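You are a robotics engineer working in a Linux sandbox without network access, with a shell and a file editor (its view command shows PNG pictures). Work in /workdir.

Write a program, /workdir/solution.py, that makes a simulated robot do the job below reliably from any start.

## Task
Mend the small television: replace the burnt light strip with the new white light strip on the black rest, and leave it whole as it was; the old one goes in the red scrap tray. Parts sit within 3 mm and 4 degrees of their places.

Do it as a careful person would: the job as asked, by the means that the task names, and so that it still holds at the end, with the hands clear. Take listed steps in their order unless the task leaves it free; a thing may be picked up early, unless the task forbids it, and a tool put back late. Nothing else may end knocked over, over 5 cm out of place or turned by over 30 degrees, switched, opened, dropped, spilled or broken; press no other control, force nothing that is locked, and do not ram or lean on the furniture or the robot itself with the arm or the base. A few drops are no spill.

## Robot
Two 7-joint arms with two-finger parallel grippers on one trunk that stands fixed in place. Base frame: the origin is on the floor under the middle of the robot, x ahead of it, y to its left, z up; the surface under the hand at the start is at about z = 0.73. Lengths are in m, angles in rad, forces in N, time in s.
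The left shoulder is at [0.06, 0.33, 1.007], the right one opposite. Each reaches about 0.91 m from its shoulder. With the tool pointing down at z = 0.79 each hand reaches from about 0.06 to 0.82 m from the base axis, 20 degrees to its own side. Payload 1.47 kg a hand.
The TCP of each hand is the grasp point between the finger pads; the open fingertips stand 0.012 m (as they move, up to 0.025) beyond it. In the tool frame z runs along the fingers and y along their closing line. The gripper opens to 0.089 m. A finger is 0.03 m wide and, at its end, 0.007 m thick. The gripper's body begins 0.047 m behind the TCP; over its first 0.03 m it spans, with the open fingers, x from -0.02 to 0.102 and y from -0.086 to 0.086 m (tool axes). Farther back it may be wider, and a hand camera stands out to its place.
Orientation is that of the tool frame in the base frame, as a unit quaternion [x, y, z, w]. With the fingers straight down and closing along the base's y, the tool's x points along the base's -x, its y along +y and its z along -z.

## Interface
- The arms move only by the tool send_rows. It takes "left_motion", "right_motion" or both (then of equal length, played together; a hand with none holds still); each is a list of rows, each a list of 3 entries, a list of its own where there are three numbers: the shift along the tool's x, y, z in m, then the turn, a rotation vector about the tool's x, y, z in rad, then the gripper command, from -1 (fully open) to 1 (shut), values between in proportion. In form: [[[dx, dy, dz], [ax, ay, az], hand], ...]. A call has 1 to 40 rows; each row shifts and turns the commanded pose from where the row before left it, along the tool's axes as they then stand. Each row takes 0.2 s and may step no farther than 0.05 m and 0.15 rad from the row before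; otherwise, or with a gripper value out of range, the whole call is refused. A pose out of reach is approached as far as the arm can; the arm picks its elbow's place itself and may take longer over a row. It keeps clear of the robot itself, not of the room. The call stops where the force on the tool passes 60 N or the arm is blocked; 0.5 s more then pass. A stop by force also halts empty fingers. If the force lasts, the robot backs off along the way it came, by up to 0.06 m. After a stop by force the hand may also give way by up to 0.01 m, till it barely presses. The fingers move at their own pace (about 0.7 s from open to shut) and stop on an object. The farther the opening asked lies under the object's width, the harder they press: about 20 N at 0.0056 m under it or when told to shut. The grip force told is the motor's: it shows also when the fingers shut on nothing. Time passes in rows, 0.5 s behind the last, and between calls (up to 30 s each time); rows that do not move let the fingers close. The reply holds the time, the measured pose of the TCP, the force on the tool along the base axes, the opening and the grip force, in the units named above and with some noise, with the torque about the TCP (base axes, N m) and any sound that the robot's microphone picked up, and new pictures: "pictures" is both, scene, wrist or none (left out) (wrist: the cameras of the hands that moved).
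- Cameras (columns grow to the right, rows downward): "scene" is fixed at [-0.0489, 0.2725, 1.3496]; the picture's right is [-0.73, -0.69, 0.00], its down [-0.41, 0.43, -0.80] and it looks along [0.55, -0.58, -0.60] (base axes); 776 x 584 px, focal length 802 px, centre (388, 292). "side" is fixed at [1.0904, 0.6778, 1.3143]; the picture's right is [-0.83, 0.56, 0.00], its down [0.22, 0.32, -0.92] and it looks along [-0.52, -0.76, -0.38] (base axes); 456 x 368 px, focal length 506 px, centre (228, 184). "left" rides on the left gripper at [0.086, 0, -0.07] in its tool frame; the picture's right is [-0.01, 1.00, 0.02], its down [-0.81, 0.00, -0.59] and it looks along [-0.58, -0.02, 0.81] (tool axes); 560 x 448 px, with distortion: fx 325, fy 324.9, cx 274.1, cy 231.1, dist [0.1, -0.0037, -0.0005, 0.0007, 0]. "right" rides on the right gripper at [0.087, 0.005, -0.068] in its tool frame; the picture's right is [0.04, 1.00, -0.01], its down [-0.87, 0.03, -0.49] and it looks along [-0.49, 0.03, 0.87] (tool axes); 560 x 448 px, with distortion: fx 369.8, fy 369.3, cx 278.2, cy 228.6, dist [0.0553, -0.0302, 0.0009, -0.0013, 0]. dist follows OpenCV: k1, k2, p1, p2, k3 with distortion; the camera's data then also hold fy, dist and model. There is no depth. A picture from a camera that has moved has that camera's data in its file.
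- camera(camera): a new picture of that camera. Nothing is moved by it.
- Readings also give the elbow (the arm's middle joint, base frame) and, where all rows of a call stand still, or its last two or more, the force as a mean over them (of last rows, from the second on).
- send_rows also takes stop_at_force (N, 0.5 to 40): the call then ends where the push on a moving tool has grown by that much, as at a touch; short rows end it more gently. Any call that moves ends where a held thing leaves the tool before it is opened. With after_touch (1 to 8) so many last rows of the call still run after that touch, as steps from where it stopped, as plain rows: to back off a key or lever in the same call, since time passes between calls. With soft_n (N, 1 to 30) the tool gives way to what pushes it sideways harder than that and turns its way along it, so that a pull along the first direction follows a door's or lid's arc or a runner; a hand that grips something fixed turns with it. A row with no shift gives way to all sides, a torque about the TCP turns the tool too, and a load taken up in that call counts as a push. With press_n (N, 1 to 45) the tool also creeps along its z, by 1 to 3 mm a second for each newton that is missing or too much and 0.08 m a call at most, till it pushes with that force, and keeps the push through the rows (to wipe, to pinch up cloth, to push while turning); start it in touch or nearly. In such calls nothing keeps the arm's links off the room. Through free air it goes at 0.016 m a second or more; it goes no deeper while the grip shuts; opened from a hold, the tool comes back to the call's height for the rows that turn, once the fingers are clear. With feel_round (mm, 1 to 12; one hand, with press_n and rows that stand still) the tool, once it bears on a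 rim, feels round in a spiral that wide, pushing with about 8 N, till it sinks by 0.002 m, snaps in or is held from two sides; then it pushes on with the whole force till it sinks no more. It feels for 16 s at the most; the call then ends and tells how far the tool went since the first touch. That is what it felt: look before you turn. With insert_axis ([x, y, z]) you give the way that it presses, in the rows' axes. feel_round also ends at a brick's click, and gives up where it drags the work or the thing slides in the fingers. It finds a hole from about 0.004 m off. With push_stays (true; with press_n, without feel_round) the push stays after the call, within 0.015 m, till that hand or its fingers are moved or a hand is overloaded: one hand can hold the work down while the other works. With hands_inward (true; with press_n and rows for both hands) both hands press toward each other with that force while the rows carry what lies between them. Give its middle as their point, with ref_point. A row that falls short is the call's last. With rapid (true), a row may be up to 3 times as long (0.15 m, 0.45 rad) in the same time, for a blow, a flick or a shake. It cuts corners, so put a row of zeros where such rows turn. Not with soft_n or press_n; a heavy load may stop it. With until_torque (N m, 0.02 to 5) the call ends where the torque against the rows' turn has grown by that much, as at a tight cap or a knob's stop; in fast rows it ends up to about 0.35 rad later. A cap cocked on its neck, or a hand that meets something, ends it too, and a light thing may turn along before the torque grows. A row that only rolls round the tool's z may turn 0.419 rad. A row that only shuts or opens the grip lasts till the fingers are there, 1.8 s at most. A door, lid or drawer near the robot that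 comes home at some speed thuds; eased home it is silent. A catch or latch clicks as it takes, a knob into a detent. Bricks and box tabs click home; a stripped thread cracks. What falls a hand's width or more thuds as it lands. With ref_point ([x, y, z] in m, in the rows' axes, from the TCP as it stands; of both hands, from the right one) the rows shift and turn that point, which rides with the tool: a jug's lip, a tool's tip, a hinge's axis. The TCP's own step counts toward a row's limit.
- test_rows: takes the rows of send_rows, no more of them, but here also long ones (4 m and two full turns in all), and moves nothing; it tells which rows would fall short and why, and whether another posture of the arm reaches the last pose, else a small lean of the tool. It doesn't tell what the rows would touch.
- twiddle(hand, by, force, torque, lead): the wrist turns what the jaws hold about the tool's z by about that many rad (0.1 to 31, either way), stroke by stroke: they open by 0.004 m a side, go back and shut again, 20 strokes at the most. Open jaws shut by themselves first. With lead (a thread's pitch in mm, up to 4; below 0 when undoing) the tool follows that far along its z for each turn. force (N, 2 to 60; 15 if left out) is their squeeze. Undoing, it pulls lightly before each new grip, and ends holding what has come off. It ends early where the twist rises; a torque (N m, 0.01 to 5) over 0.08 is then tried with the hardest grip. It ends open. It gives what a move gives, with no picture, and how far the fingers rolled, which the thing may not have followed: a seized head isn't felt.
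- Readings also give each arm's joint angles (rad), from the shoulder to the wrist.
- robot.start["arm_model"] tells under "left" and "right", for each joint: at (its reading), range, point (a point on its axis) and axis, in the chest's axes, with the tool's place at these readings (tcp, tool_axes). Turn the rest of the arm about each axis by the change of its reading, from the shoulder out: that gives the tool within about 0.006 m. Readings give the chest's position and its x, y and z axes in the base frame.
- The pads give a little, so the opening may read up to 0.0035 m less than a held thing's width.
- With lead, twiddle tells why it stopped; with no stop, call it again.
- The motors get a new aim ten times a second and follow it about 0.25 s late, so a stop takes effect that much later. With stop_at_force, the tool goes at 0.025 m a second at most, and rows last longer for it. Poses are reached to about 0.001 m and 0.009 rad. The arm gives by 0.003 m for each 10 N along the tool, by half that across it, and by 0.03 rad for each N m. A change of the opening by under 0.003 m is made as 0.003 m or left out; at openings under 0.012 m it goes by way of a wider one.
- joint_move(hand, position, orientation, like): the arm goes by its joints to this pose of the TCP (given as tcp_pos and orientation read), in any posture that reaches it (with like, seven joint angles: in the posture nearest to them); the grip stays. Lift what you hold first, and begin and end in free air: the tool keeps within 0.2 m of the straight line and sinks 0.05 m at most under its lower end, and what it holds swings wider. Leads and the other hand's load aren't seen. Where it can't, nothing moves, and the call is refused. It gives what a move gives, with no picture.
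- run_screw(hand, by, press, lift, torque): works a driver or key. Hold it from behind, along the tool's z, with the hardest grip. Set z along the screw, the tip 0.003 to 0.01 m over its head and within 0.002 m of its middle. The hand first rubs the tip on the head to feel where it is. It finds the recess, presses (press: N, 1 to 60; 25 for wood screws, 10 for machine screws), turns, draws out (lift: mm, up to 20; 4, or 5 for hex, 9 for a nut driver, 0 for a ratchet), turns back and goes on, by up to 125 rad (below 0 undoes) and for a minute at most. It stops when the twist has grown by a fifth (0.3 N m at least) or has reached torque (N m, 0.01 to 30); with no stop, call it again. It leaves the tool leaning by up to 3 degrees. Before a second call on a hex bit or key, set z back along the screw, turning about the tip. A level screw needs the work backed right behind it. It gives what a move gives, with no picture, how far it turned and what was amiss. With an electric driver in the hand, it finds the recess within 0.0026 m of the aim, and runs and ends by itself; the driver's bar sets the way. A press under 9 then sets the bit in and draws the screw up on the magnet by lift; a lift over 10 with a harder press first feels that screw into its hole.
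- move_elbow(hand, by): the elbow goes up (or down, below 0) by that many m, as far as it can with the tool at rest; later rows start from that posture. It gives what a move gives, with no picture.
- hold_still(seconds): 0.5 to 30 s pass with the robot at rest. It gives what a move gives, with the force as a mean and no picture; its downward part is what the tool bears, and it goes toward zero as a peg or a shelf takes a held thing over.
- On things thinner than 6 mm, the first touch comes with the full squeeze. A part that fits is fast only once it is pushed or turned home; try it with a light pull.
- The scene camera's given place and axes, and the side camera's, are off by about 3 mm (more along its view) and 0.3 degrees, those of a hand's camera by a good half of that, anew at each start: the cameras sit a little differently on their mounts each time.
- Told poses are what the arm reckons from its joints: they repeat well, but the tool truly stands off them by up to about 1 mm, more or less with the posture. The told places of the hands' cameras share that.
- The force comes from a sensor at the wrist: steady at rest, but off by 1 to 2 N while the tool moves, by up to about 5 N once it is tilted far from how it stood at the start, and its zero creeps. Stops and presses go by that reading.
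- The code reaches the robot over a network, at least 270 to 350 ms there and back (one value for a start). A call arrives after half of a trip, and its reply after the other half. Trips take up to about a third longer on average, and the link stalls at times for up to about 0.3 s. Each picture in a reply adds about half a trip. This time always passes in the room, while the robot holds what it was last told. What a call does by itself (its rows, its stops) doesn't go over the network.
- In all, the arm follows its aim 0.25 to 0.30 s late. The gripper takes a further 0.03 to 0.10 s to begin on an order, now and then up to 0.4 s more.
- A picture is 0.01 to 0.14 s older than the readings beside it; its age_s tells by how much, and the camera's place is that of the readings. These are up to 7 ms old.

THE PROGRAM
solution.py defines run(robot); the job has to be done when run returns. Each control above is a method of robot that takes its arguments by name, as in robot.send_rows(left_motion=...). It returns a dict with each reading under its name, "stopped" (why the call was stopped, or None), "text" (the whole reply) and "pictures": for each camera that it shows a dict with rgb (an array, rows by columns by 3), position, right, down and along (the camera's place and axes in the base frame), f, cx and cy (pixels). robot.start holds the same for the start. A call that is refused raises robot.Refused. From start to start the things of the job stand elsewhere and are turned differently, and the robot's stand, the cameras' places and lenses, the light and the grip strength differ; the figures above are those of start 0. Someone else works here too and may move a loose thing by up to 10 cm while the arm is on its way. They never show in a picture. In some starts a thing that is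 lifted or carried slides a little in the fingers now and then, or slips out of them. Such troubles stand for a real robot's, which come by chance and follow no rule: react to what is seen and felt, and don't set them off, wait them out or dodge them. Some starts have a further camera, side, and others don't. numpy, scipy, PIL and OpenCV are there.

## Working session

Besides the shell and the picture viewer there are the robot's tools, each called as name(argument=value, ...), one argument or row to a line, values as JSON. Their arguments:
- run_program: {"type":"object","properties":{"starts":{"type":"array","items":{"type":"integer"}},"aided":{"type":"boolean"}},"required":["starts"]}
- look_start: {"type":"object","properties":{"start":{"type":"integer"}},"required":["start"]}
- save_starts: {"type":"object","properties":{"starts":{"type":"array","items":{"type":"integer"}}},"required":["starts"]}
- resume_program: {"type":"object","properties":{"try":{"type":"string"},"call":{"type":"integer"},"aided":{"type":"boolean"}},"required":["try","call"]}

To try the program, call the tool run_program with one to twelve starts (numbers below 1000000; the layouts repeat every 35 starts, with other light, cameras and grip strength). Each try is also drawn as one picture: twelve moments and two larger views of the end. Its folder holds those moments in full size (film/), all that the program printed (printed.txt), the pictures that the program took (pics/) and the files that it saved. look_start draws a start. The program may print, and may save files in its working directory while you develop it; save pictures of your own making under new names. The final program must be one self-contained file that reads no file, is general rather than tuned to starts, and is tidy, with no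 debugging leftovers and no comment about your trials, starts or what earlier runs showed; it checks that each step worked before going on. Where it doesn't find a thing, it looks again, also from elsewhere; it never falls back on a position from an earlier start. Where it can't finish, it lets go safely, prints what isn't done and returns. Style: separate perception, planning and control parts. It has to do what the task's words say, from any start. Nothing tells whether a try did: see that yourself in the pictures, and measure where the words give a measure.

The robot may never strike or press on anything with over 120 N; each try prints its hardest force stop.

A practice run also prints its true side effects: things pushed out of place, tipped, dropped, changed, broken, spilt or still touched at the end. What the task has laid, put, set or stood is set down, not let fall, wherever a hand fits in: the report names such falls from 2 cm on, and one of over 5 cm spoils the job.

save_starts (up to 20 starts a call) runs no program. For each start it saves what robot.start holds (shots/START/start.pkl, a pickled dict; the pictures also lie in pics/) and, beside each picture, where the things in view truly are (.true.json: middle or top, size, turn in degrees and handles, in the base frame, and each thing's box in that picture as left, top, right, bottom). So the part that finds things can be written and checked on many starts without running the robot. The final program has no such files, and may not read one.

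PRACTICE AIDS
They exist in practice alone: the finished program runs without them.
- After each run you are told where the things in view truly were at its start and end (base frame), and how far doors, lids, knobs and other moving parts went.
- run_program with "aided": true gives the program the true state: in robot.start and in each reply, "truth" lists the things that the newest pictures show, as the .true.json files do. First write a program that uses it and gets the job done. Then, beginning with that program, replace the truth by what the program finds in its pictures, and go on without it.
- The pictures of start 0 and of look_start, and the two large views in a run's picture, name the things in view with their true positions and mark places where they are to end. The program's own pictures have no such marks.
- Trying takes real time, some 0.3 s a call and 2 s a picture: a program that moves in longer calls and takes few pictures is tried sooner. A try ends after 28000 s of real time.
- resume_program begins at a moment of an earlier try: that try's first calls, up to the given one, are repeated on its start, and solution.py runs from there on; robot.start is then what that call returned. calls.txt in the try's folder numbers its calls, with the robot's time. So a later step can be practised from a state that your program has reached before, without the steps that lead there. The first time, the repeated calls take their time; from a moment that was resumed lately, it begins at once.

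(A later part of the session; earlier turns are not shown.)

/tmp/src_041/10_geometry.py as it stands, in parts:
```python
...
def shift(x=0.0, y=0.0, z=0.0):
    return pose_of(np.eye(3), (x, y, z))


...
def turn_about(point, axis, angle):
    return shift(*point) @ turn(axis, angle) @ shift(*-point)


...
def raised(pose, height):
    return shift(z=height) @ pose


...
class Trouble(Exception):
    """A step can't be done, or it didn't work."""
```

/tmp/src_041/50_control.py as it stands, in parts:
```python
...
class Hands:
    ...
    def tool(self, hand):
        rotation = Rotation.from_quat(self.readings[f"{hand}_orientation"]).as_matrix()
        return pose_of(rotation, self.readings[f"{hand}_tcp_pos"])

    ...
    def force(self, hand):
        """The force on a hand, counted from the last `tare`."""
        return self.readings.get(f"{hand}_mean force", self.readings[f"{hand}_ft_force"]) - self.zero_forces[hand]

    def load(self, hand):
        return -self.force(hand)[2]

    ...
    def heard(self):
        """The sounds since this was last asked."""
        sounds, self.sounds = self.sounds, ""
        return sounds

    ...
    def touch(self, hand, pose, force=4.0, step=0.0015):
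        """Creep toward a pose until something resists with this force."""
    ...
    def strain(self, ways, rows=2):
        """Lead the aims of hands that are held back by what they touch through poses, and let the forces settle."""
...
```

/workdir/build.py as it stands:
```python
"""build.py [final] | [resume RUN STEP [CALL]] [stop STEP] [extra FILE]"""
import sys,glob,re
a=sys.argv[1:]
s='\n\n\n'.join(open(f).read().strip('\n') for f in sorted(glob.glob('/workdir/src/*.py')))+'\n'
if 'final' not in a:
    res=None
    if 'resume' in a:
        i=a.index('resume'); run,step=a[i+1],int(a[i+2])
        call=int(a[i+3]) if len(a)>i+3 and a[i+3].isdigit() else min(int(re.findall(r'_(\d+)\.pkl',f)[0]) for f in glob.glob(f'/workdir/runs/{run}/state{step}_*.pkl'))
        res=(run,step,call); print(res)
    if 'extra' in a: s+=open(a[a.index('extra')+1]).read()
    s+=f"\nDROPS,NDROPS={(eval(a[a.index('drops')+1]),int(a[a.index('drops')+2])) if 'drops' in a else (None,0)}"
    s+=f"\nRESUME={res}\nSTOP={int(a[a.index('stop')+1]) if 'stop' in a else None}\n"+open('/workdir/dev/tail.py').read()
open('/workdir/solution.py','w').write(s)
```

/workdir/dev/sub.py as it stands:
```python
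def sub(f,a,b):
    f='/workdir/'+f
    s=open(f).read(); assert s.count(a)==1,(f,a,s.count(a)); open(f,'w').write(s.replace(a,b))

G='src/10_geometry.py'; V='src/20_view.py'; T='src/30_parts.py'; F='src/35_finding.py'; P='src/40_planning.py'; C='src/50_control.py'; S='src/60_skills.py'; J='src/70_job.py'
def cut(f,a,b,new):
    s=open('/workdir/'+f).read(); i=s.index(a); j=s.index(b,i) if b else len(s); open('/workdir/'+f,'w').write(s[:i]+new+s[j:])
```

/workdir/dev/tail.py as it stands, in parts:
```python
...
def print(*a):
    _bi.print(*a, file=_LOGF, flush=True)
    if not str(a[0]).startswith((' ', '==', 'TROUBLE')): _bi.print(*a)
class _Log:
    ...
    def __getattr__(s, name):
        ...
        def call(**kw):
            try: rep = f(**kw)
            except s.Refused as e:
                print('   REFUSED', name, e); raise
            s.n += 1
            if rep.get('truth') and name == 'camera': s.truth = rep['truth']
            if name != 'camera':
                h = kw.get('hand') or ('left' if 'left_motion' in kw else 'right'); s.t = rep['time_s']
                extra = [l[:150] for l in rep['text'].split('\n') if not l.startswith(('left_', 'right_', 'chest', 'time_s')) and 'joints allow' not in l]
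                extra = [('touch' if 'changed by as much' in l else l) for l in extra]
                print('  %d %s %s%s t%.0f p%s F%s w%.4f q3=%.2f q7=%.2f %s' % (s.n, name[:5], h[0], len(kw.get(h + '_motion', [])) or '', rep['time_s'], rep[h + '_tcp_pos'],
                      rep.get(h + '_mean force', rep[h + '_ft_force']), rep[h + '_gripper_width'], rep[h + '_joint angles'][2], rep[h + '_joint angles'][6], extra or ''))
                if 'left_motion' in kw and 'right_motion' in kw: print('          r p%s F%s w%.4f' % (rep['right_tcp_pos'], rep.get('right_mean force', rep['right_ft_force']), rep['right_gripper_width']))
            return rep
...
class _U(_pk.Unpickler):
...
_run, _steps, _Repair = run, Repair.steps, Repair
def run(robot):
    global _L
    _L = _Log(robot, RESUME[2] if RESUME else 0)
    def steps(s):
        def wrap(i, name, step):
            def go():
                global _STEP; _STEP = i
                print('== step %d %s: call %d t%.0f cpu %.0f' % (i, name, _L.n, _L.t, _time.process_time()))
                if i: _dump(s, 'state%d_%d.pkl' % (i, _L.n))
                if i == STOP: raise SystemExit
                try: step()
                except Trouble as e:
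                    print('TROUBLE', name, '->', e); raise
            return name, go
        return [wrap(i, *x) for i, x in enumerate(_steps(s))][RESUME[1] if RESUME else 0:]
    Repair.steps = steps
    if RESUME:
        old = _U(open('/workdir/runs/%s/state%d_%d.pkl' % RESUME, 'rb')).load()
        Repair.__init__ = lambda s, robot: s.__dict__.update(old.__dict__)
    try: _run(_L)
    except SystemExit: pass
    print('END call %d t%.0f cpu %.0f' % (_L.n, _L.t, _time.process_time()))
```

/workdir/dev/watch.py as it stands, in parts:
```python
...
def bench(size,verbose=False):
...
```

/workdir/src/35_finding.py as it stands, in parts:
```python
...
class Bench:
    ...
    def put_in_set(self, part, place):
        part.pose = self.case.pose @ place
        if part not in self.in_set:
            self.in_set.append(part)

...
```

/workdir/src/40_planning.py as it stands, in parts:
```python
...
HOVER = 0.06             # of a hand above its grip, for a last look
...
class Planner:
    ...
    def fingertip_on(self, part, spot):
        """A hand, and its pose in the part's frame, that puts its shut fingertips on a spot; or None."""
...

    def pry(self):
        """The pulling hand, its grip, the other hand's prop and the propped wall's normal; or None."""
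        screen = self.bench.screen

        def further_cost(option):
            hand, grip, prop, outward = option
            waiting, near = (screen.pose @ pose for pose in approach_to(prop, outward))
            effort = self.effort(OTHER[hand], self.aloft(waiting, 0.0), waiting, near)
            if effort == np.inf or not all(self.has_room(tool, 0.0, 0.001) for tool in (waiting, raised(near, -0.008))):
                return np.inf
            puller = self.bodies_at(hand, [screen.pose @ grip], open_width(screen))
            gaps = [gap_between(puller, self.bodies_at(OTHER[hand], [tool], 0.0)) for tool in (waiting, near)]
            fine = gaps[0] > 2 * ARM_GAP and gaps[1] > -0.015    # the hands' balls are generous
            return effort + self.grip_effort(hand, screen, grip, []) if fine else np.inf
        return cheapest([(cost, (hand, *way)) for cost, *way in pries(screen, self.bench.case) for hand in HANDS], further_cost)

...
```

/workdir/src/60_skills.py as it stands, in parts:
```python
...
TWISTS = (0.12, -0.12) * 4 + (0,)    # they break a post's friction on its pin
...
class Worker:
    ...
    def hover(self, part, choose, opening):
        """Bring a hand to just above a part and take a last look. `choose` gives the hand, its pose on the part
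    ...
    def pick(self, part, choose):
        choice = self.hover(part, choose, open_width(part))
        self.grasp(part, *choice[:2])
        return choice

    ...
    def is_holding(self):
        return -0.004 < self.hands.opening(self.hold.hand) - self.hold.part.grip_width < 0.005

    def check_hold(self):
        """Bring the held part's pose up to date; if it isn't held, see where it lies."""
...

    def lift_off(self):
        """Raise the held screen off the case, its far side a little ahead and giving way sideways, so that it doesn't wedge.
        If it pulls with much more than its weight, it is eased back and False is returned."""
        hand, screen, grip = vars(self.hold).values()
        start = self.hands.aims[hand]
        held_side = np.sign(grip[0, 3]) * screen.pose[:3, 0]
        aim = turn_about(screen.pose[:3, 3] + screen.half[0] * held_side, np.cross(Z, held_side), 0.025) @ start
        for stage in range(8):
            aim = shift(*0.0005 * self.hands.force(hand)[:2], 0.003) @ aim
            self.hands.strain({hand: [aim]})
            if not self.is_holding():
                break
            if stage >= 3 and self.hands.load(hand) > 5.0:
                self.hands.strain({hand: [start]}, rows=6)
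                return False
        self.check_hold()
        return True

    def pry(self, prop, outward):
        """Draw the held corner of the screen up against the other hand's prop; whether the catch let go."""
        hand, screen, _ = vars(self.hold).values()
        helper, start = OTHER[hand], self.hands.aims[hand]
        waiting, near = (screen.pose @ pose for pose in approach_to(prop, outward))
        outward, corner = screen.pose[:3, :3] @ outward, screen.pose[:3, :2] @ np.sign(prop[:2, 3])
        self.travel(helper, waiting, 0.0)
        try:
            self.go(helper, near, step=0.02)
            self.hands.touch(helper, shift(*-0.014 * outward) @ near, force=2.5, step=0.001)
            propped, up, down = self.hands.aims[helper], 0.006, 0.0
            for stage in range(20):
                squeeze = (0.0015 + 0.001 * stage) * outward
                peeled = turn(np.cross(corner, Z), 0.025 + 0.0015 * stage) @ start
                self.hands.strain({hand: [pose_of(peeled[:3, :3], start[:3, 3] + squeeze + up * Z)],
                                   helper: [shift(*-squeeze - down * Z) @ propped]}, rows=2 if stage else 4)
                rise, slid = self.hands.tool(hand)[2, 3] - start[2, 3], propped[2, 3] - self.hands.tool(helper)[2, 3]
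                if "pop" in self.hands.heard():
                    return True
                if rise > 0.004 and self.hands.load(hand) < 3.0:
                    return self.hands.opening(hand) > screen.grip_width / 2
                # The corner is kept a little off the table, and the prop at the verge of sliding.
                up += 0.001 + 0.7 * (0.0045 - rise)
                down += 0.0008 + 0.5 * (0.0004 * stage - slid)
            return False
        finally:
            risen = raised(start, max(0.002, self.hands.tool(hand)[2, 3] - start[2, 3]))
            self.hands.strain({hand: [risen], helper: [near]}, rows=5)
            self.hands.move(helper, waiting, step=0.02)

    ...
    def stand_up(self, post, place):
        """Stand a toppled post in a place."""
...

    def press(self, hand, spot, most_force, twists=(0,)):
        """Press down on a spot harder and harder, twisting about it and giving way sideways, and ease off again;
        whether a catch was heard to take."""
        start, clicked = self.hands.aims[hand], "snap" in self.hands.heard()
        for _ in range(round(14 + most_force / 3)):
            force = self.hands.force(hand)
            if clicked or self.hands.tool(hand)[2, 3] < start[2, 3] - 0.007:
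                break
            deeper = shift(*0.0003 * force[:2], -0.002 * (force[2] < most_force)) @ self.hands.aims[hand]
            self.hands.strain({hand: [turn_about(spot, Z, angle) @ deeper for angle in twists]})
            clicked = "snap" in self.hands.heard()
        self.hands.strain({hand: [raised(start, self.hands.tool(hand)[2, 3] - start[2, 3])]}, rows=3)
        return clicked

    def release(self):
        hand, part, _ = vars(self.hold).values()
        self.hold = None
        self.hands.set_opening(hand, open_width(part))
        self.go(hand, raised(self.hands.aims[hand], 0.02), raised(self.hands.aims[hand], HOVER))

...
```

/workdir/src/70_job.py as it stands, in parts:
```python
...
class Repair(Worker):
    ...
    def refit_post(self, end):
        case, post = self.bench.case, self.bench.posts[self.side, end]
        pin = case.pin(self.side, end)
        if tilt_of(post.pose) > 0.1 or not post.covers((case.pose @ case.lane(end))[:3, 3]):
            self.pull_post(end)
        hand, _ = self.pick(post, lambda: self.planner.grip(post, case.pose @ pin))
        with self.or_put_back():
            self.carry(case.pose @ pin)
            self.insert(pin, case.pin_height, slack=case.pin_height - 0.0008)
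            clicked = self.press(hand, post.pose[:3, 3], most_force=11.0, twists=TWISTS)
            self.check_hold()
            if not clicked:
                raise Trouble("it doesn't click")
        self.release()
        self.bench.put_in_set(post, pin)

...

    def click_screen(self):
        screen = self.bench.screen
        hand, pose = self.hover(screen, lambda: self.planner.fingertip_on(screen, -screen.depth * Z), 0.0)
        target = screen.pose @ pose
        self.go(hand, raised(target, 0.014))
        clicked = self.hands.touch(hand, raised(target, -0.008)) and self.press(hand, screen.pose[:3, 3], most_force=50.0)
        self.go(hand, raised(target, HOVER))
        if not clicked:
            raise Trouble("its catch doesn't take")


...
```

```bash
cd /workdir && python - <<'E'
import glob,re
out=[]
for d in sorted(glob.glob('runs/0[34][0-9]_*')):
    if d[5:8]<'035': continue
    try: t=open(d+'/log.txt').read()
    except: continue
    if '== step 3' in t and 'snap' in t[:t.index('== step 3')]: print('early snap',d)
    if '== step 13' in t:
        b=t[t.index('== step 13'):]; b=b[:b.find('snap')]
        out.append(round(max(float(x) for x in re.findall(r'F\[\S+, \S+, (\S+)\]',b))))
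print(sorted(out))
E
sed -n '/== step 9/,$p' runs/042_start52/log.txt | sed -E 's/ q3=.{4,5} q7=[-0-9.]+//' | cut -c1-140 | head -100; sed -n '/== step 6/,/== step 7/p' runs/042_start52/log.txt | sed -E 's/ q3=.{4,5} q7=[-0-9.]+//' | cut -c1-140 | head -24
```

```text
[0, 5, 7, 7, 7, 8, 9, 9, 9, 9, 10, 11, 13, 13, 14, 14, 14, 17, 17, 21, 23, 23, 25, 26, 27, 28, 31, 33, 33, 34, 35, 35, 36, 36, 38, 38, 39, 39, 40, 40]
== step 9 press on the first post: call 194 t407 cpu 34
  195 send_ r2 t409 p[0.7281, -0.1064, 0.8839] F[-0.2, 0.2, 0.2] w0.0288 
  196 joint r t410 p[0.7013, -0.0259, 0.8873] F[0.0, 0.7, 0.4] w0.0288 
  197 send_ r2 t411 p[0.7012, -0.0257, 0.8415] F[0.2, -0.3, 0.3] w0.0288 
  198 look right
     saw case [ 0.6911 -0.1028  0.777 ] [-8.2  0.  -0. ] size 0.9961 n105 0.96 moved [-0.2  0.  -0.3] ERR [0.1 0.2 0.1] -0.2
     saw post [ 0.7017 -0.023   0.7511] [-8.2 -0.  -0. ] size 0.9961 n38 1.00 moved [-0.8 -0.  -0. ] ERR [-0.3 -0.   0.3] -0.2
  199 send_ r2 t413 p[0.7, -0.0263, 0.7993] F[0.0, 0.1, -0.4] w0.0288 
  200 send_ r12 t417 p[0.7003, -0.0256, 0.7806] F[0.0, -0.1, 0.4] w0.0288 
  201 send_ r2 t418 p[0.7005, -0.0255, 0.7809] F[-0.01, -0.05, 0.25] w0.0140 
  202 send_ r6 t420 p[0.7333, -0.0662, 0.795] F[0.1, 0.4, -0.1] w0.0140 
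  203 send_ r1 t421 p[0.7335, -0.0669, 0.7932] F[0.1, 0.2, 0.1] w0.0140 
  204 send_ r11 t424 p[0.7346, -0.0665, 0.7885] F[0.8, 0.5, 0.1] w0.0140 ['touch']
     short post 5.6
  205 send_ r21 t429 p[0.7341, -0.0662, 0.7884] F[0.06, 0.33, 3.61] w0.0140 
  206 send_ r21 t434 p[0.7344, -0.0664, 0.7878] F[-0.09, 0.23, 4.86] w0.0140 
  207 send_ r21 t439 p[0.7342, -0.0664, 0.7873] F[-2.54, -1.01, 6.5] w0.0140 
  208 send_ r21 t444 p[0.7337, -0.0667, 0.7871] F[-0.61, -0.24, 8.24] w0.0140 
  209 send_ r21 t449 p[0.7338, -0.0667, 0.7859] F[-1.19, -0.5, 9.21] w0.0140 
  210 send_ r21 t454 p[0.7341, -0.0666, 0.7853] F[-2.01, -0.27, 10.36] w0.0140 
  211 send_ r21 t459 p[0.7337, -0.0665, 0.7829] F[0.3, -0.17, 9.32] w0.0140 ['heard: snap']
  212 send_ r6 t461 p[0.7334, -0.0668, 0.7829] F[1.79, 1.81, 1.07] w0.0140 
  213 send_ r2 t463 p[0.7333, -0.0678, 0.7831] F[0.25, 0.24, 0.18] w0.0275 
  214 send_ r3 t464 p[0.7338, -0.0681, 0.8432] F[0.1, -0.2, 0.4] w0.0275 
== step 10 press on the second post: call 214 t464 cpu 35
  215 send_ r4 t466 p[0.6795, -0.1823, 0.841] F[0.1, 0.0, 0.4] w0.0275 
  216 look right
     saw case [ 0.6911 -0.1034  0.7773] [-8.1  0.  -0. ] size 0.9961 n98 1.00 moved [-0.1 -0.6  0.3] ERR [ 0.1 -0.4  0.4] -0.1
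     saw post [ 0.6792 -0.1824  0.7516] [-8.1 -0.  -0. ] size 0.9961 n38 1.00 moved [-0.4 -0.2 -0. ] ERR [ 0.2 -0.4  0.7] 0.9
  217 send_ r2 t468 p[0.679, -0.1822, 0.7975] F[0.2, 0.0, 0.2] w0.0275 
  218 send_ r12 t472 p[0.6789, -0.1824, 0.7797] F[0.2, 0.1, 0.3] w0.0275 
  219 send_ r2 t473 p[0.679, -0.1825, 0.7802] F[0.13, -0.02, 0.53] w0.0140 
  220 send_ r6 t475 p[0.7219, -0.1533, 0.7952] F[0.2, -0.1, 0.4] w0.0140 
  221 send_ r1 t476 p[0.7232, -0.1532, 0.7924] F[0.0, 0.0, 0.4] w0.0140 
  222 send_ r11 t478 p[0.7237, -0.153, 0.7888] F[-0.2, -0.1, 1.4] w0.0140 ['touch']
     short post 6.8
  223 send_ r2 t480 p[0.7224, -0.1532, 0.7922] F[0.0, 0.1, 0.1] w0.0140 
  224 send_ r1 t481 p[0.7246, -0.1533, 0.7921] F[0.1, 0.0, 0.0] w0.0140 
  225 send_ r11 t482 p[0.7249, -0.1534, 0.7891] F[0.1, 0.0, 0.6] w0.0140 ['touch']
     short post 7.1
  226 send_ r2 t484 p[0.7246, -0.1532, 0.7928] F[0.0, 0.2, 0.0] w0.0140 
  227 send_ r1 t485 p[0.7203, -0.1525, 0.7919] F[0.4, -0.3, 0.2] w0.0140 
  228 send_ r11 t487 p[0.7209, -0.1525, 0.7884] F[0.4, 0.0, 1.4] w0.0140 ['touch']
     short post 6.4
  229 send_ r21 t492 p[0.7206, -0.1525, 0.7881] F[0.09, 0.28, 3.7] w0.0140 
  230 send_ r21 t497 p[0.7205, -0.1527, 0.7877] F[0.13, -0.22, 4.74] w0.0140 
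  231 send_ r21 t502 p[0.7214, -0.1524, 0.7873] F[1.32, -0.08, 6.4] w0.0140 
  232 send_ r21 t507 p[0.7229, -0.1526, 0.787] F[-0.03, -0.08, 9.18] w0.0140 
  233 send_ r21 t512 p[0.7227, -0.1528, 0.7868] F[-1.37, -0.23, 10.51] w0.0140 
  234 send_ r21 t518 p[0.7222, -0.153, 0.7861] F[-2.84, -0.72, 13.13] w0.0140 
  235 send_ r21 t523 p[0.7221, -0.1528, 0.7863] F[-0.06, -0.82, 12.19] w0.0140 
  236 send_ r21 t528 p[0.7221, -0.1529, 0.7862] F[0.01, -0.49, 12.26] w0.0140 
  237 send_ r21 t533 p[0.722, -0.153, 0.7863] F[0.44, 0.63, 11.91] w0.0140 
  238 send_ r21 t538 p[0.7222, -0.1529, 0.7862] F[-0.56, -0.71, 12.3] w0.0140 
  239 send_ r21 t543 p[0.7218, -0.153, 0.7862] F[-0.06, -0.42, 12.22] w0.0140 
  240 send_ r21 t548 p[0.7218, -0.1533, 0.7862] F[0.31, 0.77, 11.91] w0.0140 
  241 send_ r21 t553 p[0.7219, -0.1533, 0.7864] F[0.16, 0.0, 11.99] w0.0140 
  242 send_ r21 t558 p[0.7219, -0.1534, 0.7864] F[0.67, 0.35, 11.73] w0.0140 
  243 send_ r21 t564 p[0.722, -0.1536, 0.7864] F[0.55, 0.77, 11.66] w0.0140 
  244 send_ r21 t569 p[0.7222, -0.1531, 0.7864] F[-0.02, 0.14, 12.06] w0.0140 
  245 send_ r21 t574 p[0.722, -0.1531, 0.7864] F[-0.19, -0.6, 12.12] w0.0140 
  246 send_ r21 t579 p[0.7223, -0.1532, 0.7864] F[0.22, 0.71, 11.61] w0.0140 
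  247 send_ r6 t581 p[0.7204, -0.1534, 0.7878] F[1.57, 0.84, 2.83] w0.0140 
  248 send_ r21 t586 p[0.7197, -0.1536, 0.7907] F[0.27, 0.02, 0.04] w0.0140 
  249 send_ r21 t591 p[0.7204, -0.1535, 0.7921] F[0.06, -0.02, -0.09] w0.0140 
  250 send_ r6 t593 p[0.679, -0.1823, 0.7947] F[0.2, 0.4, -0.3] w0.0140 
  251 send_ r1 t594 p[0.6792, -0.1837, 0.795] F[0.0, -0.1, -0.1] w0.0140 
  252 send_ r15 t598 p[0.6798, -0.1833, 0.7801] F[0.4, 0.1, 0.3] w0.0140 ['touch']
     short post 0.3
  253 send_ r2 t599 p[0.6787, -0.1829, 0.7801] F[0.33, 0.04, 0.07] w0.0280 
  254 send_ r3 t601 p[0.6784, -0.1839, 0.8394] F[-0.2, -0.1, -0.5] w0.0280 
  255 look right
     saw post [ 0.6801 -0.1836  0.7512] [-8.1  0.1  0. ] size 0.9961 n38 1.00 moved [ 1.  -1.2  0. ] ERR [ 0.1 -0.6  0.4] -0.1
TROUBLE press on the second post -> it doesn't click
Couldn't press on the second post: it doesn't click.
  256 send_ r2 t603 p[0.6786, -0.1843, 0.8859] F[0.5, -0.1, 0.1] w0.0280 
  257 joint r t605 p[0.3592, -0.3093, 1.0798] F[0.1, -0.1, -0.1] w0.0280 
== step 10 press on the second post: call 257 t605 cpu 35
  258 joint r t608 p[0.6803, -0.1837, 0.8848] F[0.4, 0.2, -0.1] w0.0280 
  259 send_ r2 t609 p[0.6804, -0.1837, 0.8409] F[0.2, 0.0, 0.0] w0.0280 
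  260 look right
     saw case [ 0.6909 -0.1031  0.7775] [-8.  0.  0.] size 0.9961 n107 1.00 moved [-0.1  0.3  0.2] ERR [-0.1 -0.1  0.6] -0.0
     saw post [ 0.6799 -0.1833  0.7512] [-8.1  0.1  0. ] size 0.9961 n38 1.00 moved [-0.2  0.3 -0. ] ERR [-0.1 -0.3  0.4] -0.1
  261 send_ r2 t611 p[0.6799, -0.1835, 0.7966] F[0.0, -0.2, -0.1] w0.0280 
  262 send_ r12 t614 p[0.68, -0.1834, 0.7789] F[0.2, -0.1, 0.1] w0.0280 
  263 send_ r2 t616 p[0.6802, -0.1834, 0.7791] F[0.07, -0.05, 0.16] w0.0140 
  264 send_ r6 t618 p[0.7216, -0.1524, 0.7951] F[0.5, -0.3, -0.1] w0.0140 
  265 send_ r1 t619 p[0.7226, -0.153, 0.7911] F[0.3, -0.1, 0.2] w0.0140 
  266 send_ r11 t621 p[0.7232, -0.1531, 0.7876] F[0.4, -0.2, 1.4] w0.0140 ['touch']
     short post 6.2
  267 send_ r21 t626 p[0.723, -0.1531, 0.7872] F[-0.16, 0.09, 3.61] w0.0140 
  268 send_ r21 t632 p[0.7229, -0.1526, 0.7866] F[0.02, -0.52, 4.34] w0.0140 
  269 send_ r21 t636 p[0.7239, -0.1534, 0.786] F[-1.38, -1.2, 7.24] w0.0140 
  270 send_ r21 t642 p[0.7235, -0.1536, 0.7857] F[-0.42, 0.23, 8.75] w0.0140 
  271 send_ r21 t647 p[0.7231, -0.1532, 0.7857] F[-1.04, -0.31, 10.11] w0.0140 
  272 send_ r21 t652 p[0.7229, -0.1533, 0.7854] F[-2.97, -0.65, 13.04] w0.0140 
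  273 send_ r21 t657 p[0.723, -0.1534, 0.7854] F[-2.5, 0.41, 12.64] w0.0140 
  274 send_ r21 t662 p[0.7228, -0.1535, 0.7855] F[0.57, 0.25, 11.36] w0.0140 
  275 send_ r21 t667 p[0.7229, -0.1534, 0.7855] F[0.37, 0.56, 11.61] w0.0140 
  276 send_ r21 t672 p[0.7229, -0.1531, 0.7855] F[-0.46, -0.41, 11.9] w0.0140 
== step 6 pull the second post: call 118 t263 cpu 27
  119 send_ r4 t265 p[0.7215, -0.1515, 0.8418] F[-0.2, 0.5, 0.2] w0.0275 
  120 look right
     saw case [ 0.6915 -0.1029  0.777 ] [-8.3 -0.  -0. ] size 0.9961 n139 1.00 moved [ 0.2 -0.4 -0.1] ERR [-0.5  0.1  0.1] -0.3
     saw post [ 0.7226 -0.1531  0.7538] [-8.3 -0.  -0. ] size 0.9961 n38 1.00 moved [ 0.  -0.4 -0. ] ERR [-0.4 -0.1  1. ] -0.3
  121 send_ r2 t267 p[0.7224, -0.1534, 0.8005] F[-0.1, 0.1, 0.4] w0.0280 
  122 send_ r13 t271 p[0.7224, -0.1538, 0.7813] F[0.1, 0.1, 0.2] w0.0275 
  123 send_ r2 t272 p[0.7223, -0.1535, 0.7816] F[0.14, 0.02, 0.33] w0.0140 
  124 send_ r21 t277 p[0.7223, -0.1539, 0.7849] F[0.26, 0.25, -4.96] w0.0140 
  125 send_ r21 t282 p[0.7227, -0.1533, 0.7885] F[0.08, 0.21, 1.61] w0.0140 ['heard: pop']
DROP post 5 6
  126 send_ r5 t285 p[0.6946, -0.1717, 0.7943] F[0.0, 0.2, 0.2] w0.0140 
  127 send_ r3 t286 p[0.6804, -0.1821, 0.7939] F[-0.22, -0.16, -0.06] w0.0280 
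  128 send_ r3 t288 p[0.6805, -0.1814, 0.8536] F[0.1, 0.0, 0.0] w0.0280 
  129 send_ r1 t290 p[0.6802, -0.1816, 0.8848] F[-0.2, 0.0, -0.1] w0.0280 
  130 joint r t292 p[0.6499, -0.108, 0.9328] F[0.0, 0.1, 0.1] w0.0280 
  131 look right
     saw case [ 0.6902 -0.1031  0.7776] [-8.2 -0.  -0. ] size 0.9961 n201 1.00 moved [-1.3 -0.2  0.6] ERR [-0.8 -0.1  0.7] -0.2
  132 send_ r4 t295 p[0.6174, -0.1726, 0.8357] F[-0.2, 0.3, 0.2] w0.0280 
  133 look right
  134 send_ r2 t297 p[0.6178, -0.173, 0.8889] F[0.1, 0.2, 0.3] w0.0280 
  135 joint r t299 p[0.6729, -0.1733, 0.8882] F[0.0, -0.1, 0.0] w0.0280 
  136 send_ r1 t301 p[0.6723, -0.1732, 0.8651] F[-0.3, -0.1, 0.1] w0.0280 
  137 look right
```

```bash
cd /workdir; python - <<'E'
import glob,re
for d in sorted(glob.glob('runs/0[34][0-9]_*')):
    if d[5:8]<'037': continue
    try: t=open(d+'/log.txt').read()
    except: continue
    if '== step 9' not in t: continue
    o=[]
    for seg in re.split(r'== step ',t):
        k=seg.split(' ')[0]
        if k in('5','6','9','10'):
            f=[abs(float(x)) for x in re.findall(r'send_ [lr]21 .*F\[\S+, \S+, (\S+)\]',seg)]
            if f: o.append('%s:%d/%d%s'%(k,max(f),len(f),'' if k in '56' or 'snap' in seg else '!'))
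    print(d[5:].replace('start',''),' '.join(o),end=' || ')
E
```

```text
037_10 5:0/1 6:0/1 9:1/2 10:2/3 || 037_13 5:2/1 6:2/1 9:4/3 10:3/3 || 037_14 5:2/1 6:3/1 9:4/3 10:6/4 || 037_15 5:0/1 6:4/2 9:0/1 10:2/3 || 037_16 5:2/1 6:2/1 9:5/4 10:6/4 || 037_17 5:1/1 6:1/1 9:7/5 10:7/5 || 037_5 5:0/1 6:2/1 9:2/2 10:2/2 || 037_6 5:2/2 6:3/4 9:6/4 10:11/7 || 037_8 5:5/2 6:5/3 9:3/3 10:5/4 || 037_9 5:1/1 6:1/1 9:5/4 10:3/3 || 039_11 5:0/1 6:0/1 9:2/2 10:2/2 || 039_12 5:0/1 6:1/1 9:5/4 10:5/4 || 039_18 5:0/1 6:0/1 9:0/1! 9:2/2 10:0/2 || 039_19 5:0/1 6:0/1 9:3/3 10:2/3 || 039_20 5:0/1 6:0/1 9:1/2 || 039_21 5:6/2 6:5/2 9:5/5 10:5/4 || 039_22 5:0/1 6:1/1 9:0/2 10:2/2 || 039_23 5:0/1 6:1/1 9:2/2 10:0/2 || 039_24 5:0/1 6:0/1 9:0/2 10:2/2 || 039_25 5:1/1 6:0/1 9:0/2 10:2/2 || 039_26 5:2/1 6:0/1 9:6/4 10:2/3 || 040_15 5:0/1 6:4/2 9:0/1 10:3/2 || 040_18 5:0/1 6:1/1 9:0/2 10:0/2 || 040_25 5:0/1 6:0/1 9:0/2 10:2/2 || 040_27 5:1/1 6:1/1 9:2/2 10:2/2 || 040_28 5:1/1 6:1/1 9:2/2 10:4/3 || 040_30 5:2/1 6:1/1 9:3/3 10:4/4 || 040_32 5:0/1 6:0/1 9:0/2 10:3/2 || 040_33 5:1/2 6:0/1 9:3/3 10:3/3 || 040_34 5:2/1 6:2/1 9:9/8 10:9/8! 10:10/7 || 040_4321 5:0/1 6:0/1 10:0/1 || 041_29 5:2/3 5:0/1 6:2/3 9:0/1! 9:11/7 10:9/6 || 041_36 5:0/1 6:0/1 9:0/1 || 041_37 5:3/2 6:1/2 6:0/2 9:0/2 10:6/4 || 041_38 5:0/1 6:1/1 9:0/2 10:2/3 || 041_39 5:3/2 6:3/2 9:8/5 10:8/6 || 041_41 5:0/1 6:0/1 9:0/2 10:0/2 || 041_42 5:3/2 6:3/3 9:4/3 10:4/3 || 041_45 5:0/1 6:2/1 9:4/3 10:5/4 || 042_43 5:0/1 6:3/2 6:0/1 || 042_48 5:4/2 5:0/1 6:4/2 9:12/13! 9:2/4 10:3/3 || 042_51 5:2/2 6:1/1 9:2/4 10:4/4 || 042_52 5:5/3 5:0/1 6:4/2 6:0/1 9:10/7 10:13/20! 10:13/20! 10:13/20! 10:12/20! 10:13/20! || 042_54 5:0/1 6:0/1 6:0/1 9:0/2 10:1/2 || 
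```

```bash
cd /workdir && grep -l "TROUBLE press" runs/035_*/log.txt; for f in $(grep -l "TROUBLE press" runs/035_*/log.txt | head -1); do grep -B28 -m1 "TROUBLE press" $f | sed -E 's/ q3=.{4,5} q7=[-0-9.]+//' | cut -c1-140; done; echo; sed -n '/== step 9/,/== step 10/p' runs/042_start48/log.txt | grep -E "saw post|MISSED|TROUBLE|short|DROP|[lr]21 " | sed -E 's/ q3=.{4,5} q7=[-0-9.]+//' | cut -c1-140 | head -50
```

```text
runs/035_start1/log.txt
runs/035_start6/log.txt
runs/035_start8/log.txt
runs/035_start9/log.txt
  145 send_ r2 t292 p[0.6902, -0.244, 0.8104] F[0.4, 0.2, 0.5] w0.0000 
  146 send_ r15 t295 p[0.6903, -0.2433, 0.799] F[0.5, 0.1, 1.1] w0.0000 ['touch']
  147 send_ r5 t297 p[0.6898, -0.2437, 0.7989] F[0.65, 0.36, 3.07] w0.0000 
  148 send_ r5 t299 p[0.6913, -0.2437, 0.798] F[1.1, 0.31, 4.47] w0.0000 
  149 send_ r5 t301 p[0.6917, -0.2443, 0.7976] F[1.0, 0.09, 6.14] w0.0000 
  150 send_ r5 t303 p[0.6932, -0.2436, 0.7966] F[2.12, 0.29, 7.53] w0.0000 
  151 send_ r5 t305 p[0.694, -0.244, 0.7964] F[1.96, 0.49, 9.06] w0.0000 
  152 send_ r5 t307 p[0.6951, -0.2437, 0.7956] F[2.82, 0.61, 10.21] w0.0000 
  153 send_ r5 t309 p[0.6974, -0.2441, 0.7945] F[4.32, 0.43, 10.86] w0.0000 
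  154 send_ r5 t311 p[0.6932, -0.244, 0.7819] F[-0.4, -0.67, 0.84] w0.0000 
  155 send_ r5 t312 p[0.6933, -0.2442, 0.781] F[-0.1, -0.02, 1.12] w0.0000 
  156 send_ r5 t314 p[0.6933, -0.2441, 0.7806] F[-1.25, -0.65, 4.06] w0.0000 
  157 send_ r5 t316 p[0.6935, -0.2442, 0.7805] F[-0.47, 0.03, 5.77] w0.0000 
  158 send_ r5 t318 p[0.6935, -0.2442, 0.7802] F[-2.95, -0.32, 8.94] w0.0000 
  159 send_ r5 t320 p[0.6938, -0.244, 0.7795] F[-1.94, -0.32, 9.76] w0.0000 
  160 send_ r5 t322 p[0.6938, -0.2441, 0.7791] F[-1.24, -0.48, 11.6] w0.0000 
  161 send_ r5 t324 p[0.6938, -0.2441, 0.7791] F[-3.58, -0.92, 15.22] w0.0000 
  162 send_ r5 t326 p[0.6938, -0.2441, 0.7791] F[-2.88, -1.08, 17.48] w0.0000 
  163 send_ r5 t328 p[0.6938, -0.2442, 0.779] F[-1.57, -0.11, 19.26] w0.0000 
  164 send_ r5 t330 p[0.6938, -0.2442, 0.779] F[-1.09, -0.28, 21.61] w0.0000 
  165 send_ r5 t332 p[0.6938, -0.2443, 0.779] F[-3.02, -0.62, 24.7] w0.0000 
  166 send_ r5 t334 p[0.6938, -0.2443, 0.779] F[-2.36, -0.8, 26.85] w0.0000 
  167 send_ r5 t336 p[0.6935, -0.2447, 0.7792] F[-0.9, -0.01, 27.52] w0.0000 
  168 send_ r5 t337 p[0.6936, -0.2447, 0.7792] F[-3.77, -0.26, 32.07] w0.0000 
  169 send_ r5 t339 p[0.6935, -0.2448, 0.7792] F[-1.29, -0.33, 33.69] w0.0000 
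  170 send_ r5 t341 p[0.6935, -0.2448, 0.7792] F[-3.24, -0.67, 36.71] w0.0000 
  171 send_ r6 t343 p[0.6901, -0.2448, 0.7791] F[2.62, -0.34, 2.4] w0.0000 
  172 send_ r3 t345 p[0.6895, -0.2441, 0.8552] F[0.5, -0.1, 0.4] w0.0000 
TROUBLE press on the first post -> its catch doesn't take

     saw post [0.5099 0.2596 0.7465] [10.1  0.   0. ] size 1.0337 n38 1.00 moved [ 0.1 -0.3 -0. ] ERR [ 0.9 -1.4 -0. ] 0.1
DROP post 2 6
DROP tilted
TROUBLE press on the first post -> the post isn't between the fingers
     MISSED post [0.5101 0.2499 0.7456] [10.1  0.   0. ] size 1.0337 n22 0.50 moved [ 1.4 -0.1  0. ] ERR [ 1.1 -0.1  1.1] -87.9
     MISSED post [0.5106 0.2507 0.747 ] [10.1 -0.   0. ] size 1.0337 n21 0.46 moved [-0. -0.  0.] ERR [1.6 0.7 2.5] -87.9
     MISSED post [0.5101 0.2497 0.7455] [10.1  0.   0. ] size 1.0337 n21 0.50 moved [ 1.3 -0.4  0. ] ERR [ 1.1 -0.3  1. ] -87.9
     MISSED post [0.5107 0.2505 0.7471] [10.1 -0.   0. ] size 1.0337 n21 0.46 moved [-0. -0.  0.] ERR [1.7 0.5 2.6] -87.9
     saw post [0.5103 0.25   0.7458] [10.1  0.   0. ] size 1.0337 n22 0.50 moved [1.6 0.1 0. ] ERR [ 1.3 -0.   1.3] -87.9
  206 send_ l21 t436 p[0.5101, 0.2504, 0.7789] F[0.42, -0.37, -0.08] w0.0192 
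     short post -1.2
     MISSED post [0.5115 0.2607 0.7472] [10.2  0.   0. ] size 1.0337 n22 0.46 moved [ 1.9 -0.5  0. ] ERR [1.5 0.7 2.7] -87.8
     MISSED post [0.5115 0.2607 0.7472] [10.2 -0.   0. ] size 1.0337 n23 0.50 moved [-0.1 -0.   0. ] ERR [1.5 0.7 2.7] -87.8
     MISSED post [0.509  0.2611 0.7472] [10.2  0.   0. ] size 1.0337 n14 0.33 moved [-0.6 -0.1  0. ] ERR [-1.   1.1  2.7] -87.8
     MISSED post [0.509  0.2611 0.7472] [10.2  0.   0. ] size 1.0337 n14 0.33 moved [-0.9  0.8  0. ] ERR [-1.   1.1  2.7] -87.8
     MISSED post [0.5094 0.2634 0.746 ] [10.2 -0.  -0. ] size 1.0337 n14 0.25 moved [ 0.6  1.6 -0. ] ERR [-0.6  3.4  1.5] -87.8
     MISSED post [0.5109 0.2631 0.7468] [10.2 -0.   0. ] size 1.0337 n15 0.33 moved [ 0.1 -0.2 -0. ] ERR [0.9 3.1 2.3] -87.8
     MISSED post [0.5104 0.2638 0.7458] [10.2 -0.   0. ] size 1.0337 n17 0.38 moved [ 0.7  3.5 -0. ] ERR [0.4 3.8 1.4] -87.8
     MISSED post [0.5109 0.2633 0.7469] [10.2 -0.   0. ] size 1.0337 n15 0.29 moved [-0.1  0.  -0. ] ERR [0.9 3.3 2.4] -87.8
     MISSED post [0.5105 0.2637 0.7459] [10.2 -0.   0. ] size 1.0337 n17 0.38 moved [ 0.9  3.6 -0. ] ERR [0.5 3.7 1.4] -87.8
     MISSED post [0.511  0.2634 0.7467] [10.2 -0.   0. ] size 1.0337 n16 0.38 moved [ 0. -0. -0.] ERR [1.  3.4 2.2] -87.8
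     saw post [0.5104 0.2646 0.7469] [-90.  -28.6  -0. ] size 1.0337 n25 0.58 moved [0.6 0.8 0.5] ERR [ 0.4 -0.2  1.2] -8.0
     short post 7.6
     short post 8.7
     short post 6.7
  272 send_ l21 t558 p[0.5518, 0.234, 0.7853] F[-0.62, 0.35, 1.56] w0.0141 
  273 send_ l21 t563 p[0.5511, 0.2337, 0.7834] F[-0.27, 0.41, 1.18] w0.0141 
  274 send_ l21 t568 p[0.5509, 0.2329, 0.7819] F[-0.37, 0.26, 1.76] w0.0141 
  275 send_ l21 t573 p[0.5519, 0.2335, 0.7817] F[0.51, 0.84, 4.59] w0.0141 
  276 send_ l21 t578 p[0.5526, 0.2332, 0.7816] F[-1.03, 1.2, 8.75] w0.0141 
  277 send_ l21 t584 p[0.5534, 0.2335, 0.7816] F[-0.33, 0.2, 11.4] w0.0141 
  278 send_ l21 t589 p[0.5535, 0.2337, 0.7814] F[-0.09, 0.92, 11.67] w0.0141 
  279 send_ l21 t594 p[0.5536, 0.2339, 0.7811] F[-0.02, 1.16, 12.0] w0.0141 
  280 send_ l21 t599 p[0.5531, 0.2342, 0.7807] F[-0.35, 0.69, 11.7] w0.0141 
  281 send_ l21 t604 p[0.5527, 0.2342, 0.7805] F[-1.75, 1.21, 12.91] w0.0141 
  283 send_ l21 t611 p[0.5519, 0.2328, 0.7845] F[-0.12, 0.53, 1.28] w0.0141 
  284 send_ l21 t616 p[0.552, 0.2333, 0.7859] F[-0.07, 0.24, 1.33] w0.0141 
     short post -0.1
     MISSED post [0.511  0.267  0.7488] [-90.2 -28.7  -0.1] size 1.0337 n24 0.54 moved [0.7 2.8 1.6] ERR [-0.  -1.7  3. ] 0.8
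     saw post [0.511  0.2672 0.7469] [-90.3   0.    0. ] size 1.0337 n34 0.86 moved [ 0. -0.  0.] ERR [-0.   3.2  2.4] 0.7
TROUBLE press on the first post -> it doesn't click
     MISSED case [0.5259 0.1828 0.7698] [8.7 0.  0. ] size 1.0337 n54 0.34 moved [ 1.8  1.6 -4. ] ERR [-6.1  4.8 -3.8] -0.3
     MISSED case [0.5384 0.16   0.7768] [ 9.1 -0.  -0. ] size 1.0337 n63 0.57 moved [-3.8 -0.1  3. ] ERR [  6.4 -18.    3.1] 0.1
     MISSED post [0.5116 0.2656 0.7469] [-90.3   0.    0. ] size 1.0337 n11 0.21 moved [ 0.6 -1.6 -0. ] ERR [0.6 1.6 2.4] 0.7
     MISSED post [0.5112 0.2656 0.7466] [-90.3   0.   -0. ] size 1.0337 n13 0.29 moved [ 1.9  1.1 -0. ] ERR [0.2 1.6 2.1] 0.7
TROUBLE press on the first post -> no hand can get at the post
     short post 0.5
     saw post [0.5183 0.2609 0.7481] [-113.   -0.   -0.] size 1.0337 n38 1.00 moved [-0.2  1.2 -0. ] ERR [-0.7 -0.1  1.6] 75.0
  335 send_ l21 t725 p[0.5185, 0.2606, 0.781] F[1.0, -0.13, 0.14] w0.0141 
     short post 1.1
```

```bash
cd /workdir
python - <<'E'
exec(open('dev/sub.py').read())
cut(S,'    def press(self, hand, spot','    def release(self):','''    def press(self, hand, most_force, stroke):
        """Press down harder and harder, and ease off again; whether a catch was heard to take.
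        `stroke` turns each deeper pose into the poses to go through."""
        start, clicked = self.hands.aims[hand], "snap" in self.hands.heard()
        for _ in range(30):
            if clicked or -self.hands.load(hand) > most_force or self.hands.tool(hand)[2, 3] < start[2, 3] - 0.007:
                break
            self.hands.strain({hand: stroke(raised(self.hands.aims[hand], -0.002))})
            clicked = "snap" in self.hands.heard()
        self.hands.strain({hand: [raised(start, self.hands.tool(hand)[2, 3] - start[2, 3])]}, rows=3)
        return clicked

    def twist_on(self):
        """Work the held post onto its pin, giving way sideways, as hard as the grip allows; whether it clicked."""
        hand, post, _ = vars(self.hold).values()

        def stroke(deeper):
            eased = shift(*0.0003 * self.hands.force(hand)[:2]) @ deeper
            return [turn_about(post.pose[:3, 3], Z, angle) @ eased for angle in TWISTS]
        clicked = self.press(hand, 12.0, stroke)
        self.check_hold()
        return clicked

    def push_home(self, part, spot):
        """Press on a spot of a part with shut fingertips till it clicks."""
        hand, pose = self.hover(part, lambda: self.planner.fingertip_on(part, spot), 0.0)
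        target = part.pose @ pose
        self.go(hand, raised(target, 0.014))
        self.hands.touch(hand, raised(target, -0.008))
        clicked = self.press(hand, 55.0, lambda deeper: [deeper])
        self.go(hand, raised(target, HOVER))
        if not clicked:
            raise Trouble(f"the {part.name} doesn't click")

''')
sub(J,'''            clicked = self.press(hand, post.pose[:3, 3], most_force=11.0, twists=TWISTS)
            self.check_hold()
            if not clicked:
                raise Trouble("it doesn't click")
        self.release()
''','''        clicked = self.twist_on()
        self.release()
        if not clicked:
            self.bench.put_in_set(post, raised(pin, case.pin_height / 2))
            self.push_home(post, post.top * Z)
''')
sub(J,'''        hand, _ = self.pick(post, lambda: self.planner.grip(post, case.pose @ pin))
''','''        self.pick(post, lambda: self.planner.grip(post, case.pose @ pin))
''')
cut(J,'    def click_screen(self):','\n\ndef run(robot):','''    def click_screen(self):
        self.push_home(self.bench.screen, -self.bench.screen.depth * Z)
''')
sub(S,'''                if rise > 0.004 and self.hands.load(hand) < 3.0:
''','''                if stage > 2 and rise > 0.004 and self.hands.load(hand) < 3.5:    # it was loose already
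''')
cut(S,'    def lift_off(self):','    def pry(self','''    def lift_off(self):
        """Raise the held screen off the case, its far side a little ahead and giving way to any sideways push first,
        so that it doesn't wedge. If it pulls with much more than its weight, it is eased back and False is returned."""
        hand, screen, grip = vars(self.hold).values()
        start = self.hands.aims[hand]
        held_side = np.sign(grip[0, 3]) * screen.pose[:3, 0]
        aim = turn_about(screen.pose[:3, 3] + screen.half[0] * held_side, np.cross(Z, held_side), 0.035) @ start
        for stage in range(30):
            sideways = self.hands.force(hand)[:2]
            aim = shift(*0.0005 * sideways, 0.003 if np.linalg.norm(sideways) < 0.9 else 0.0008) @ aim
            self.hands.strain({hand: [aim]})
            if not self.is_holding() or aim[2, 3] > start[2, 3] + 0.029:
                break
            if stage >= 3 and self.hands.load(hand) > 5.5:
                self.hands.strain({hand: [start]}, rows=6)
                return False
        self.check_hold()
        return True

''')
s=open('dev/tail.py').read()
s=s.replace("rep[h + '_joint angles'][6], extra or ''))","rep[h + '_joint angles'][6], extra or ''), *([rep[h + '_ft_torque']] if _STEP == 2 else []))")
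open('dev/tail.py','w').write(s)
E
python build.py resume 042_start52 10 stop 11
```

```text
('042_start52', 10, 214)
```

resume_program(
  try="042_start52",
  call=214,
  aided=true,
)

```text
start 52: the program ran to its end; ended at 635 s after 89 calls; force stops 0; side effects: none; picture: runs/043_start52/film.png
truly, at the start (base frame, m): small television case middle [0.692, -0.104, 0.758], turned -98.0 degrees; white light strip middle [0.522, 0.042, 0.753], turned 71.0 degrees; silver-framed screen middle [0.692, -0.104, 0.785], turned -98.0 degrees; scrap top [0.477, -0.319, 0.743], turned -98.0 degrees; black rest middle [0.533, 0.019, 0.745], turned -98.0 degrees; red scrap tray middle [0.477, -0.319, 0.75], turned -98.0 degrees
truly, at the end (base frame, m): small television case middle [0.691, -0.103, 0.758], turned -98.0 degrees; white light strip middle [0.73, -0.108, 0.755], turned 82.0 degrees; white light strip middle [0.654, -0.097, 0.755], turned -98.0 degrees; white diffuser panel middle [0.734, 0.212, 0.776], turned -24.0 degrees; silver-framed screen middle [0.737, 0.213, 0.753], turned -24.0 degrees; blue support post middle [0.735, -0.064, 0.762], turned -98.0 degrees; blue support post middle [0.715, -0.164, 0.759], turned -44.0 degrees; blue support post middle [0.66, -0.053, 0.762], turned -98.0 degrees; blue support post middle [0.647, -0.142, 0.762], turned -98.0 degrees; burnt light strip middle [0.477, -0.319, 0.747], turned -98.0 degrees; scrap top [0.477, -0.318, 0.743], turned -98.0 degrees; red scrap tray middle [0.477, -0.318, 0.75], turned -98.0 degrees
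Couldn't press on the second post: the post doesn't go into its seat.
Couldn't press on the second post: no hand can get at the post.
Couldn't press on the second post: no hand can stand the post up again.
Couldn't press on the second post: no hand can stand the post up again.
Couldn't press on the second post: no hand can stand the post up again.
Not done: press on the second post; put back the diffuser; put back the screen; click the screen home
END call 303 t634 cpu 13
```

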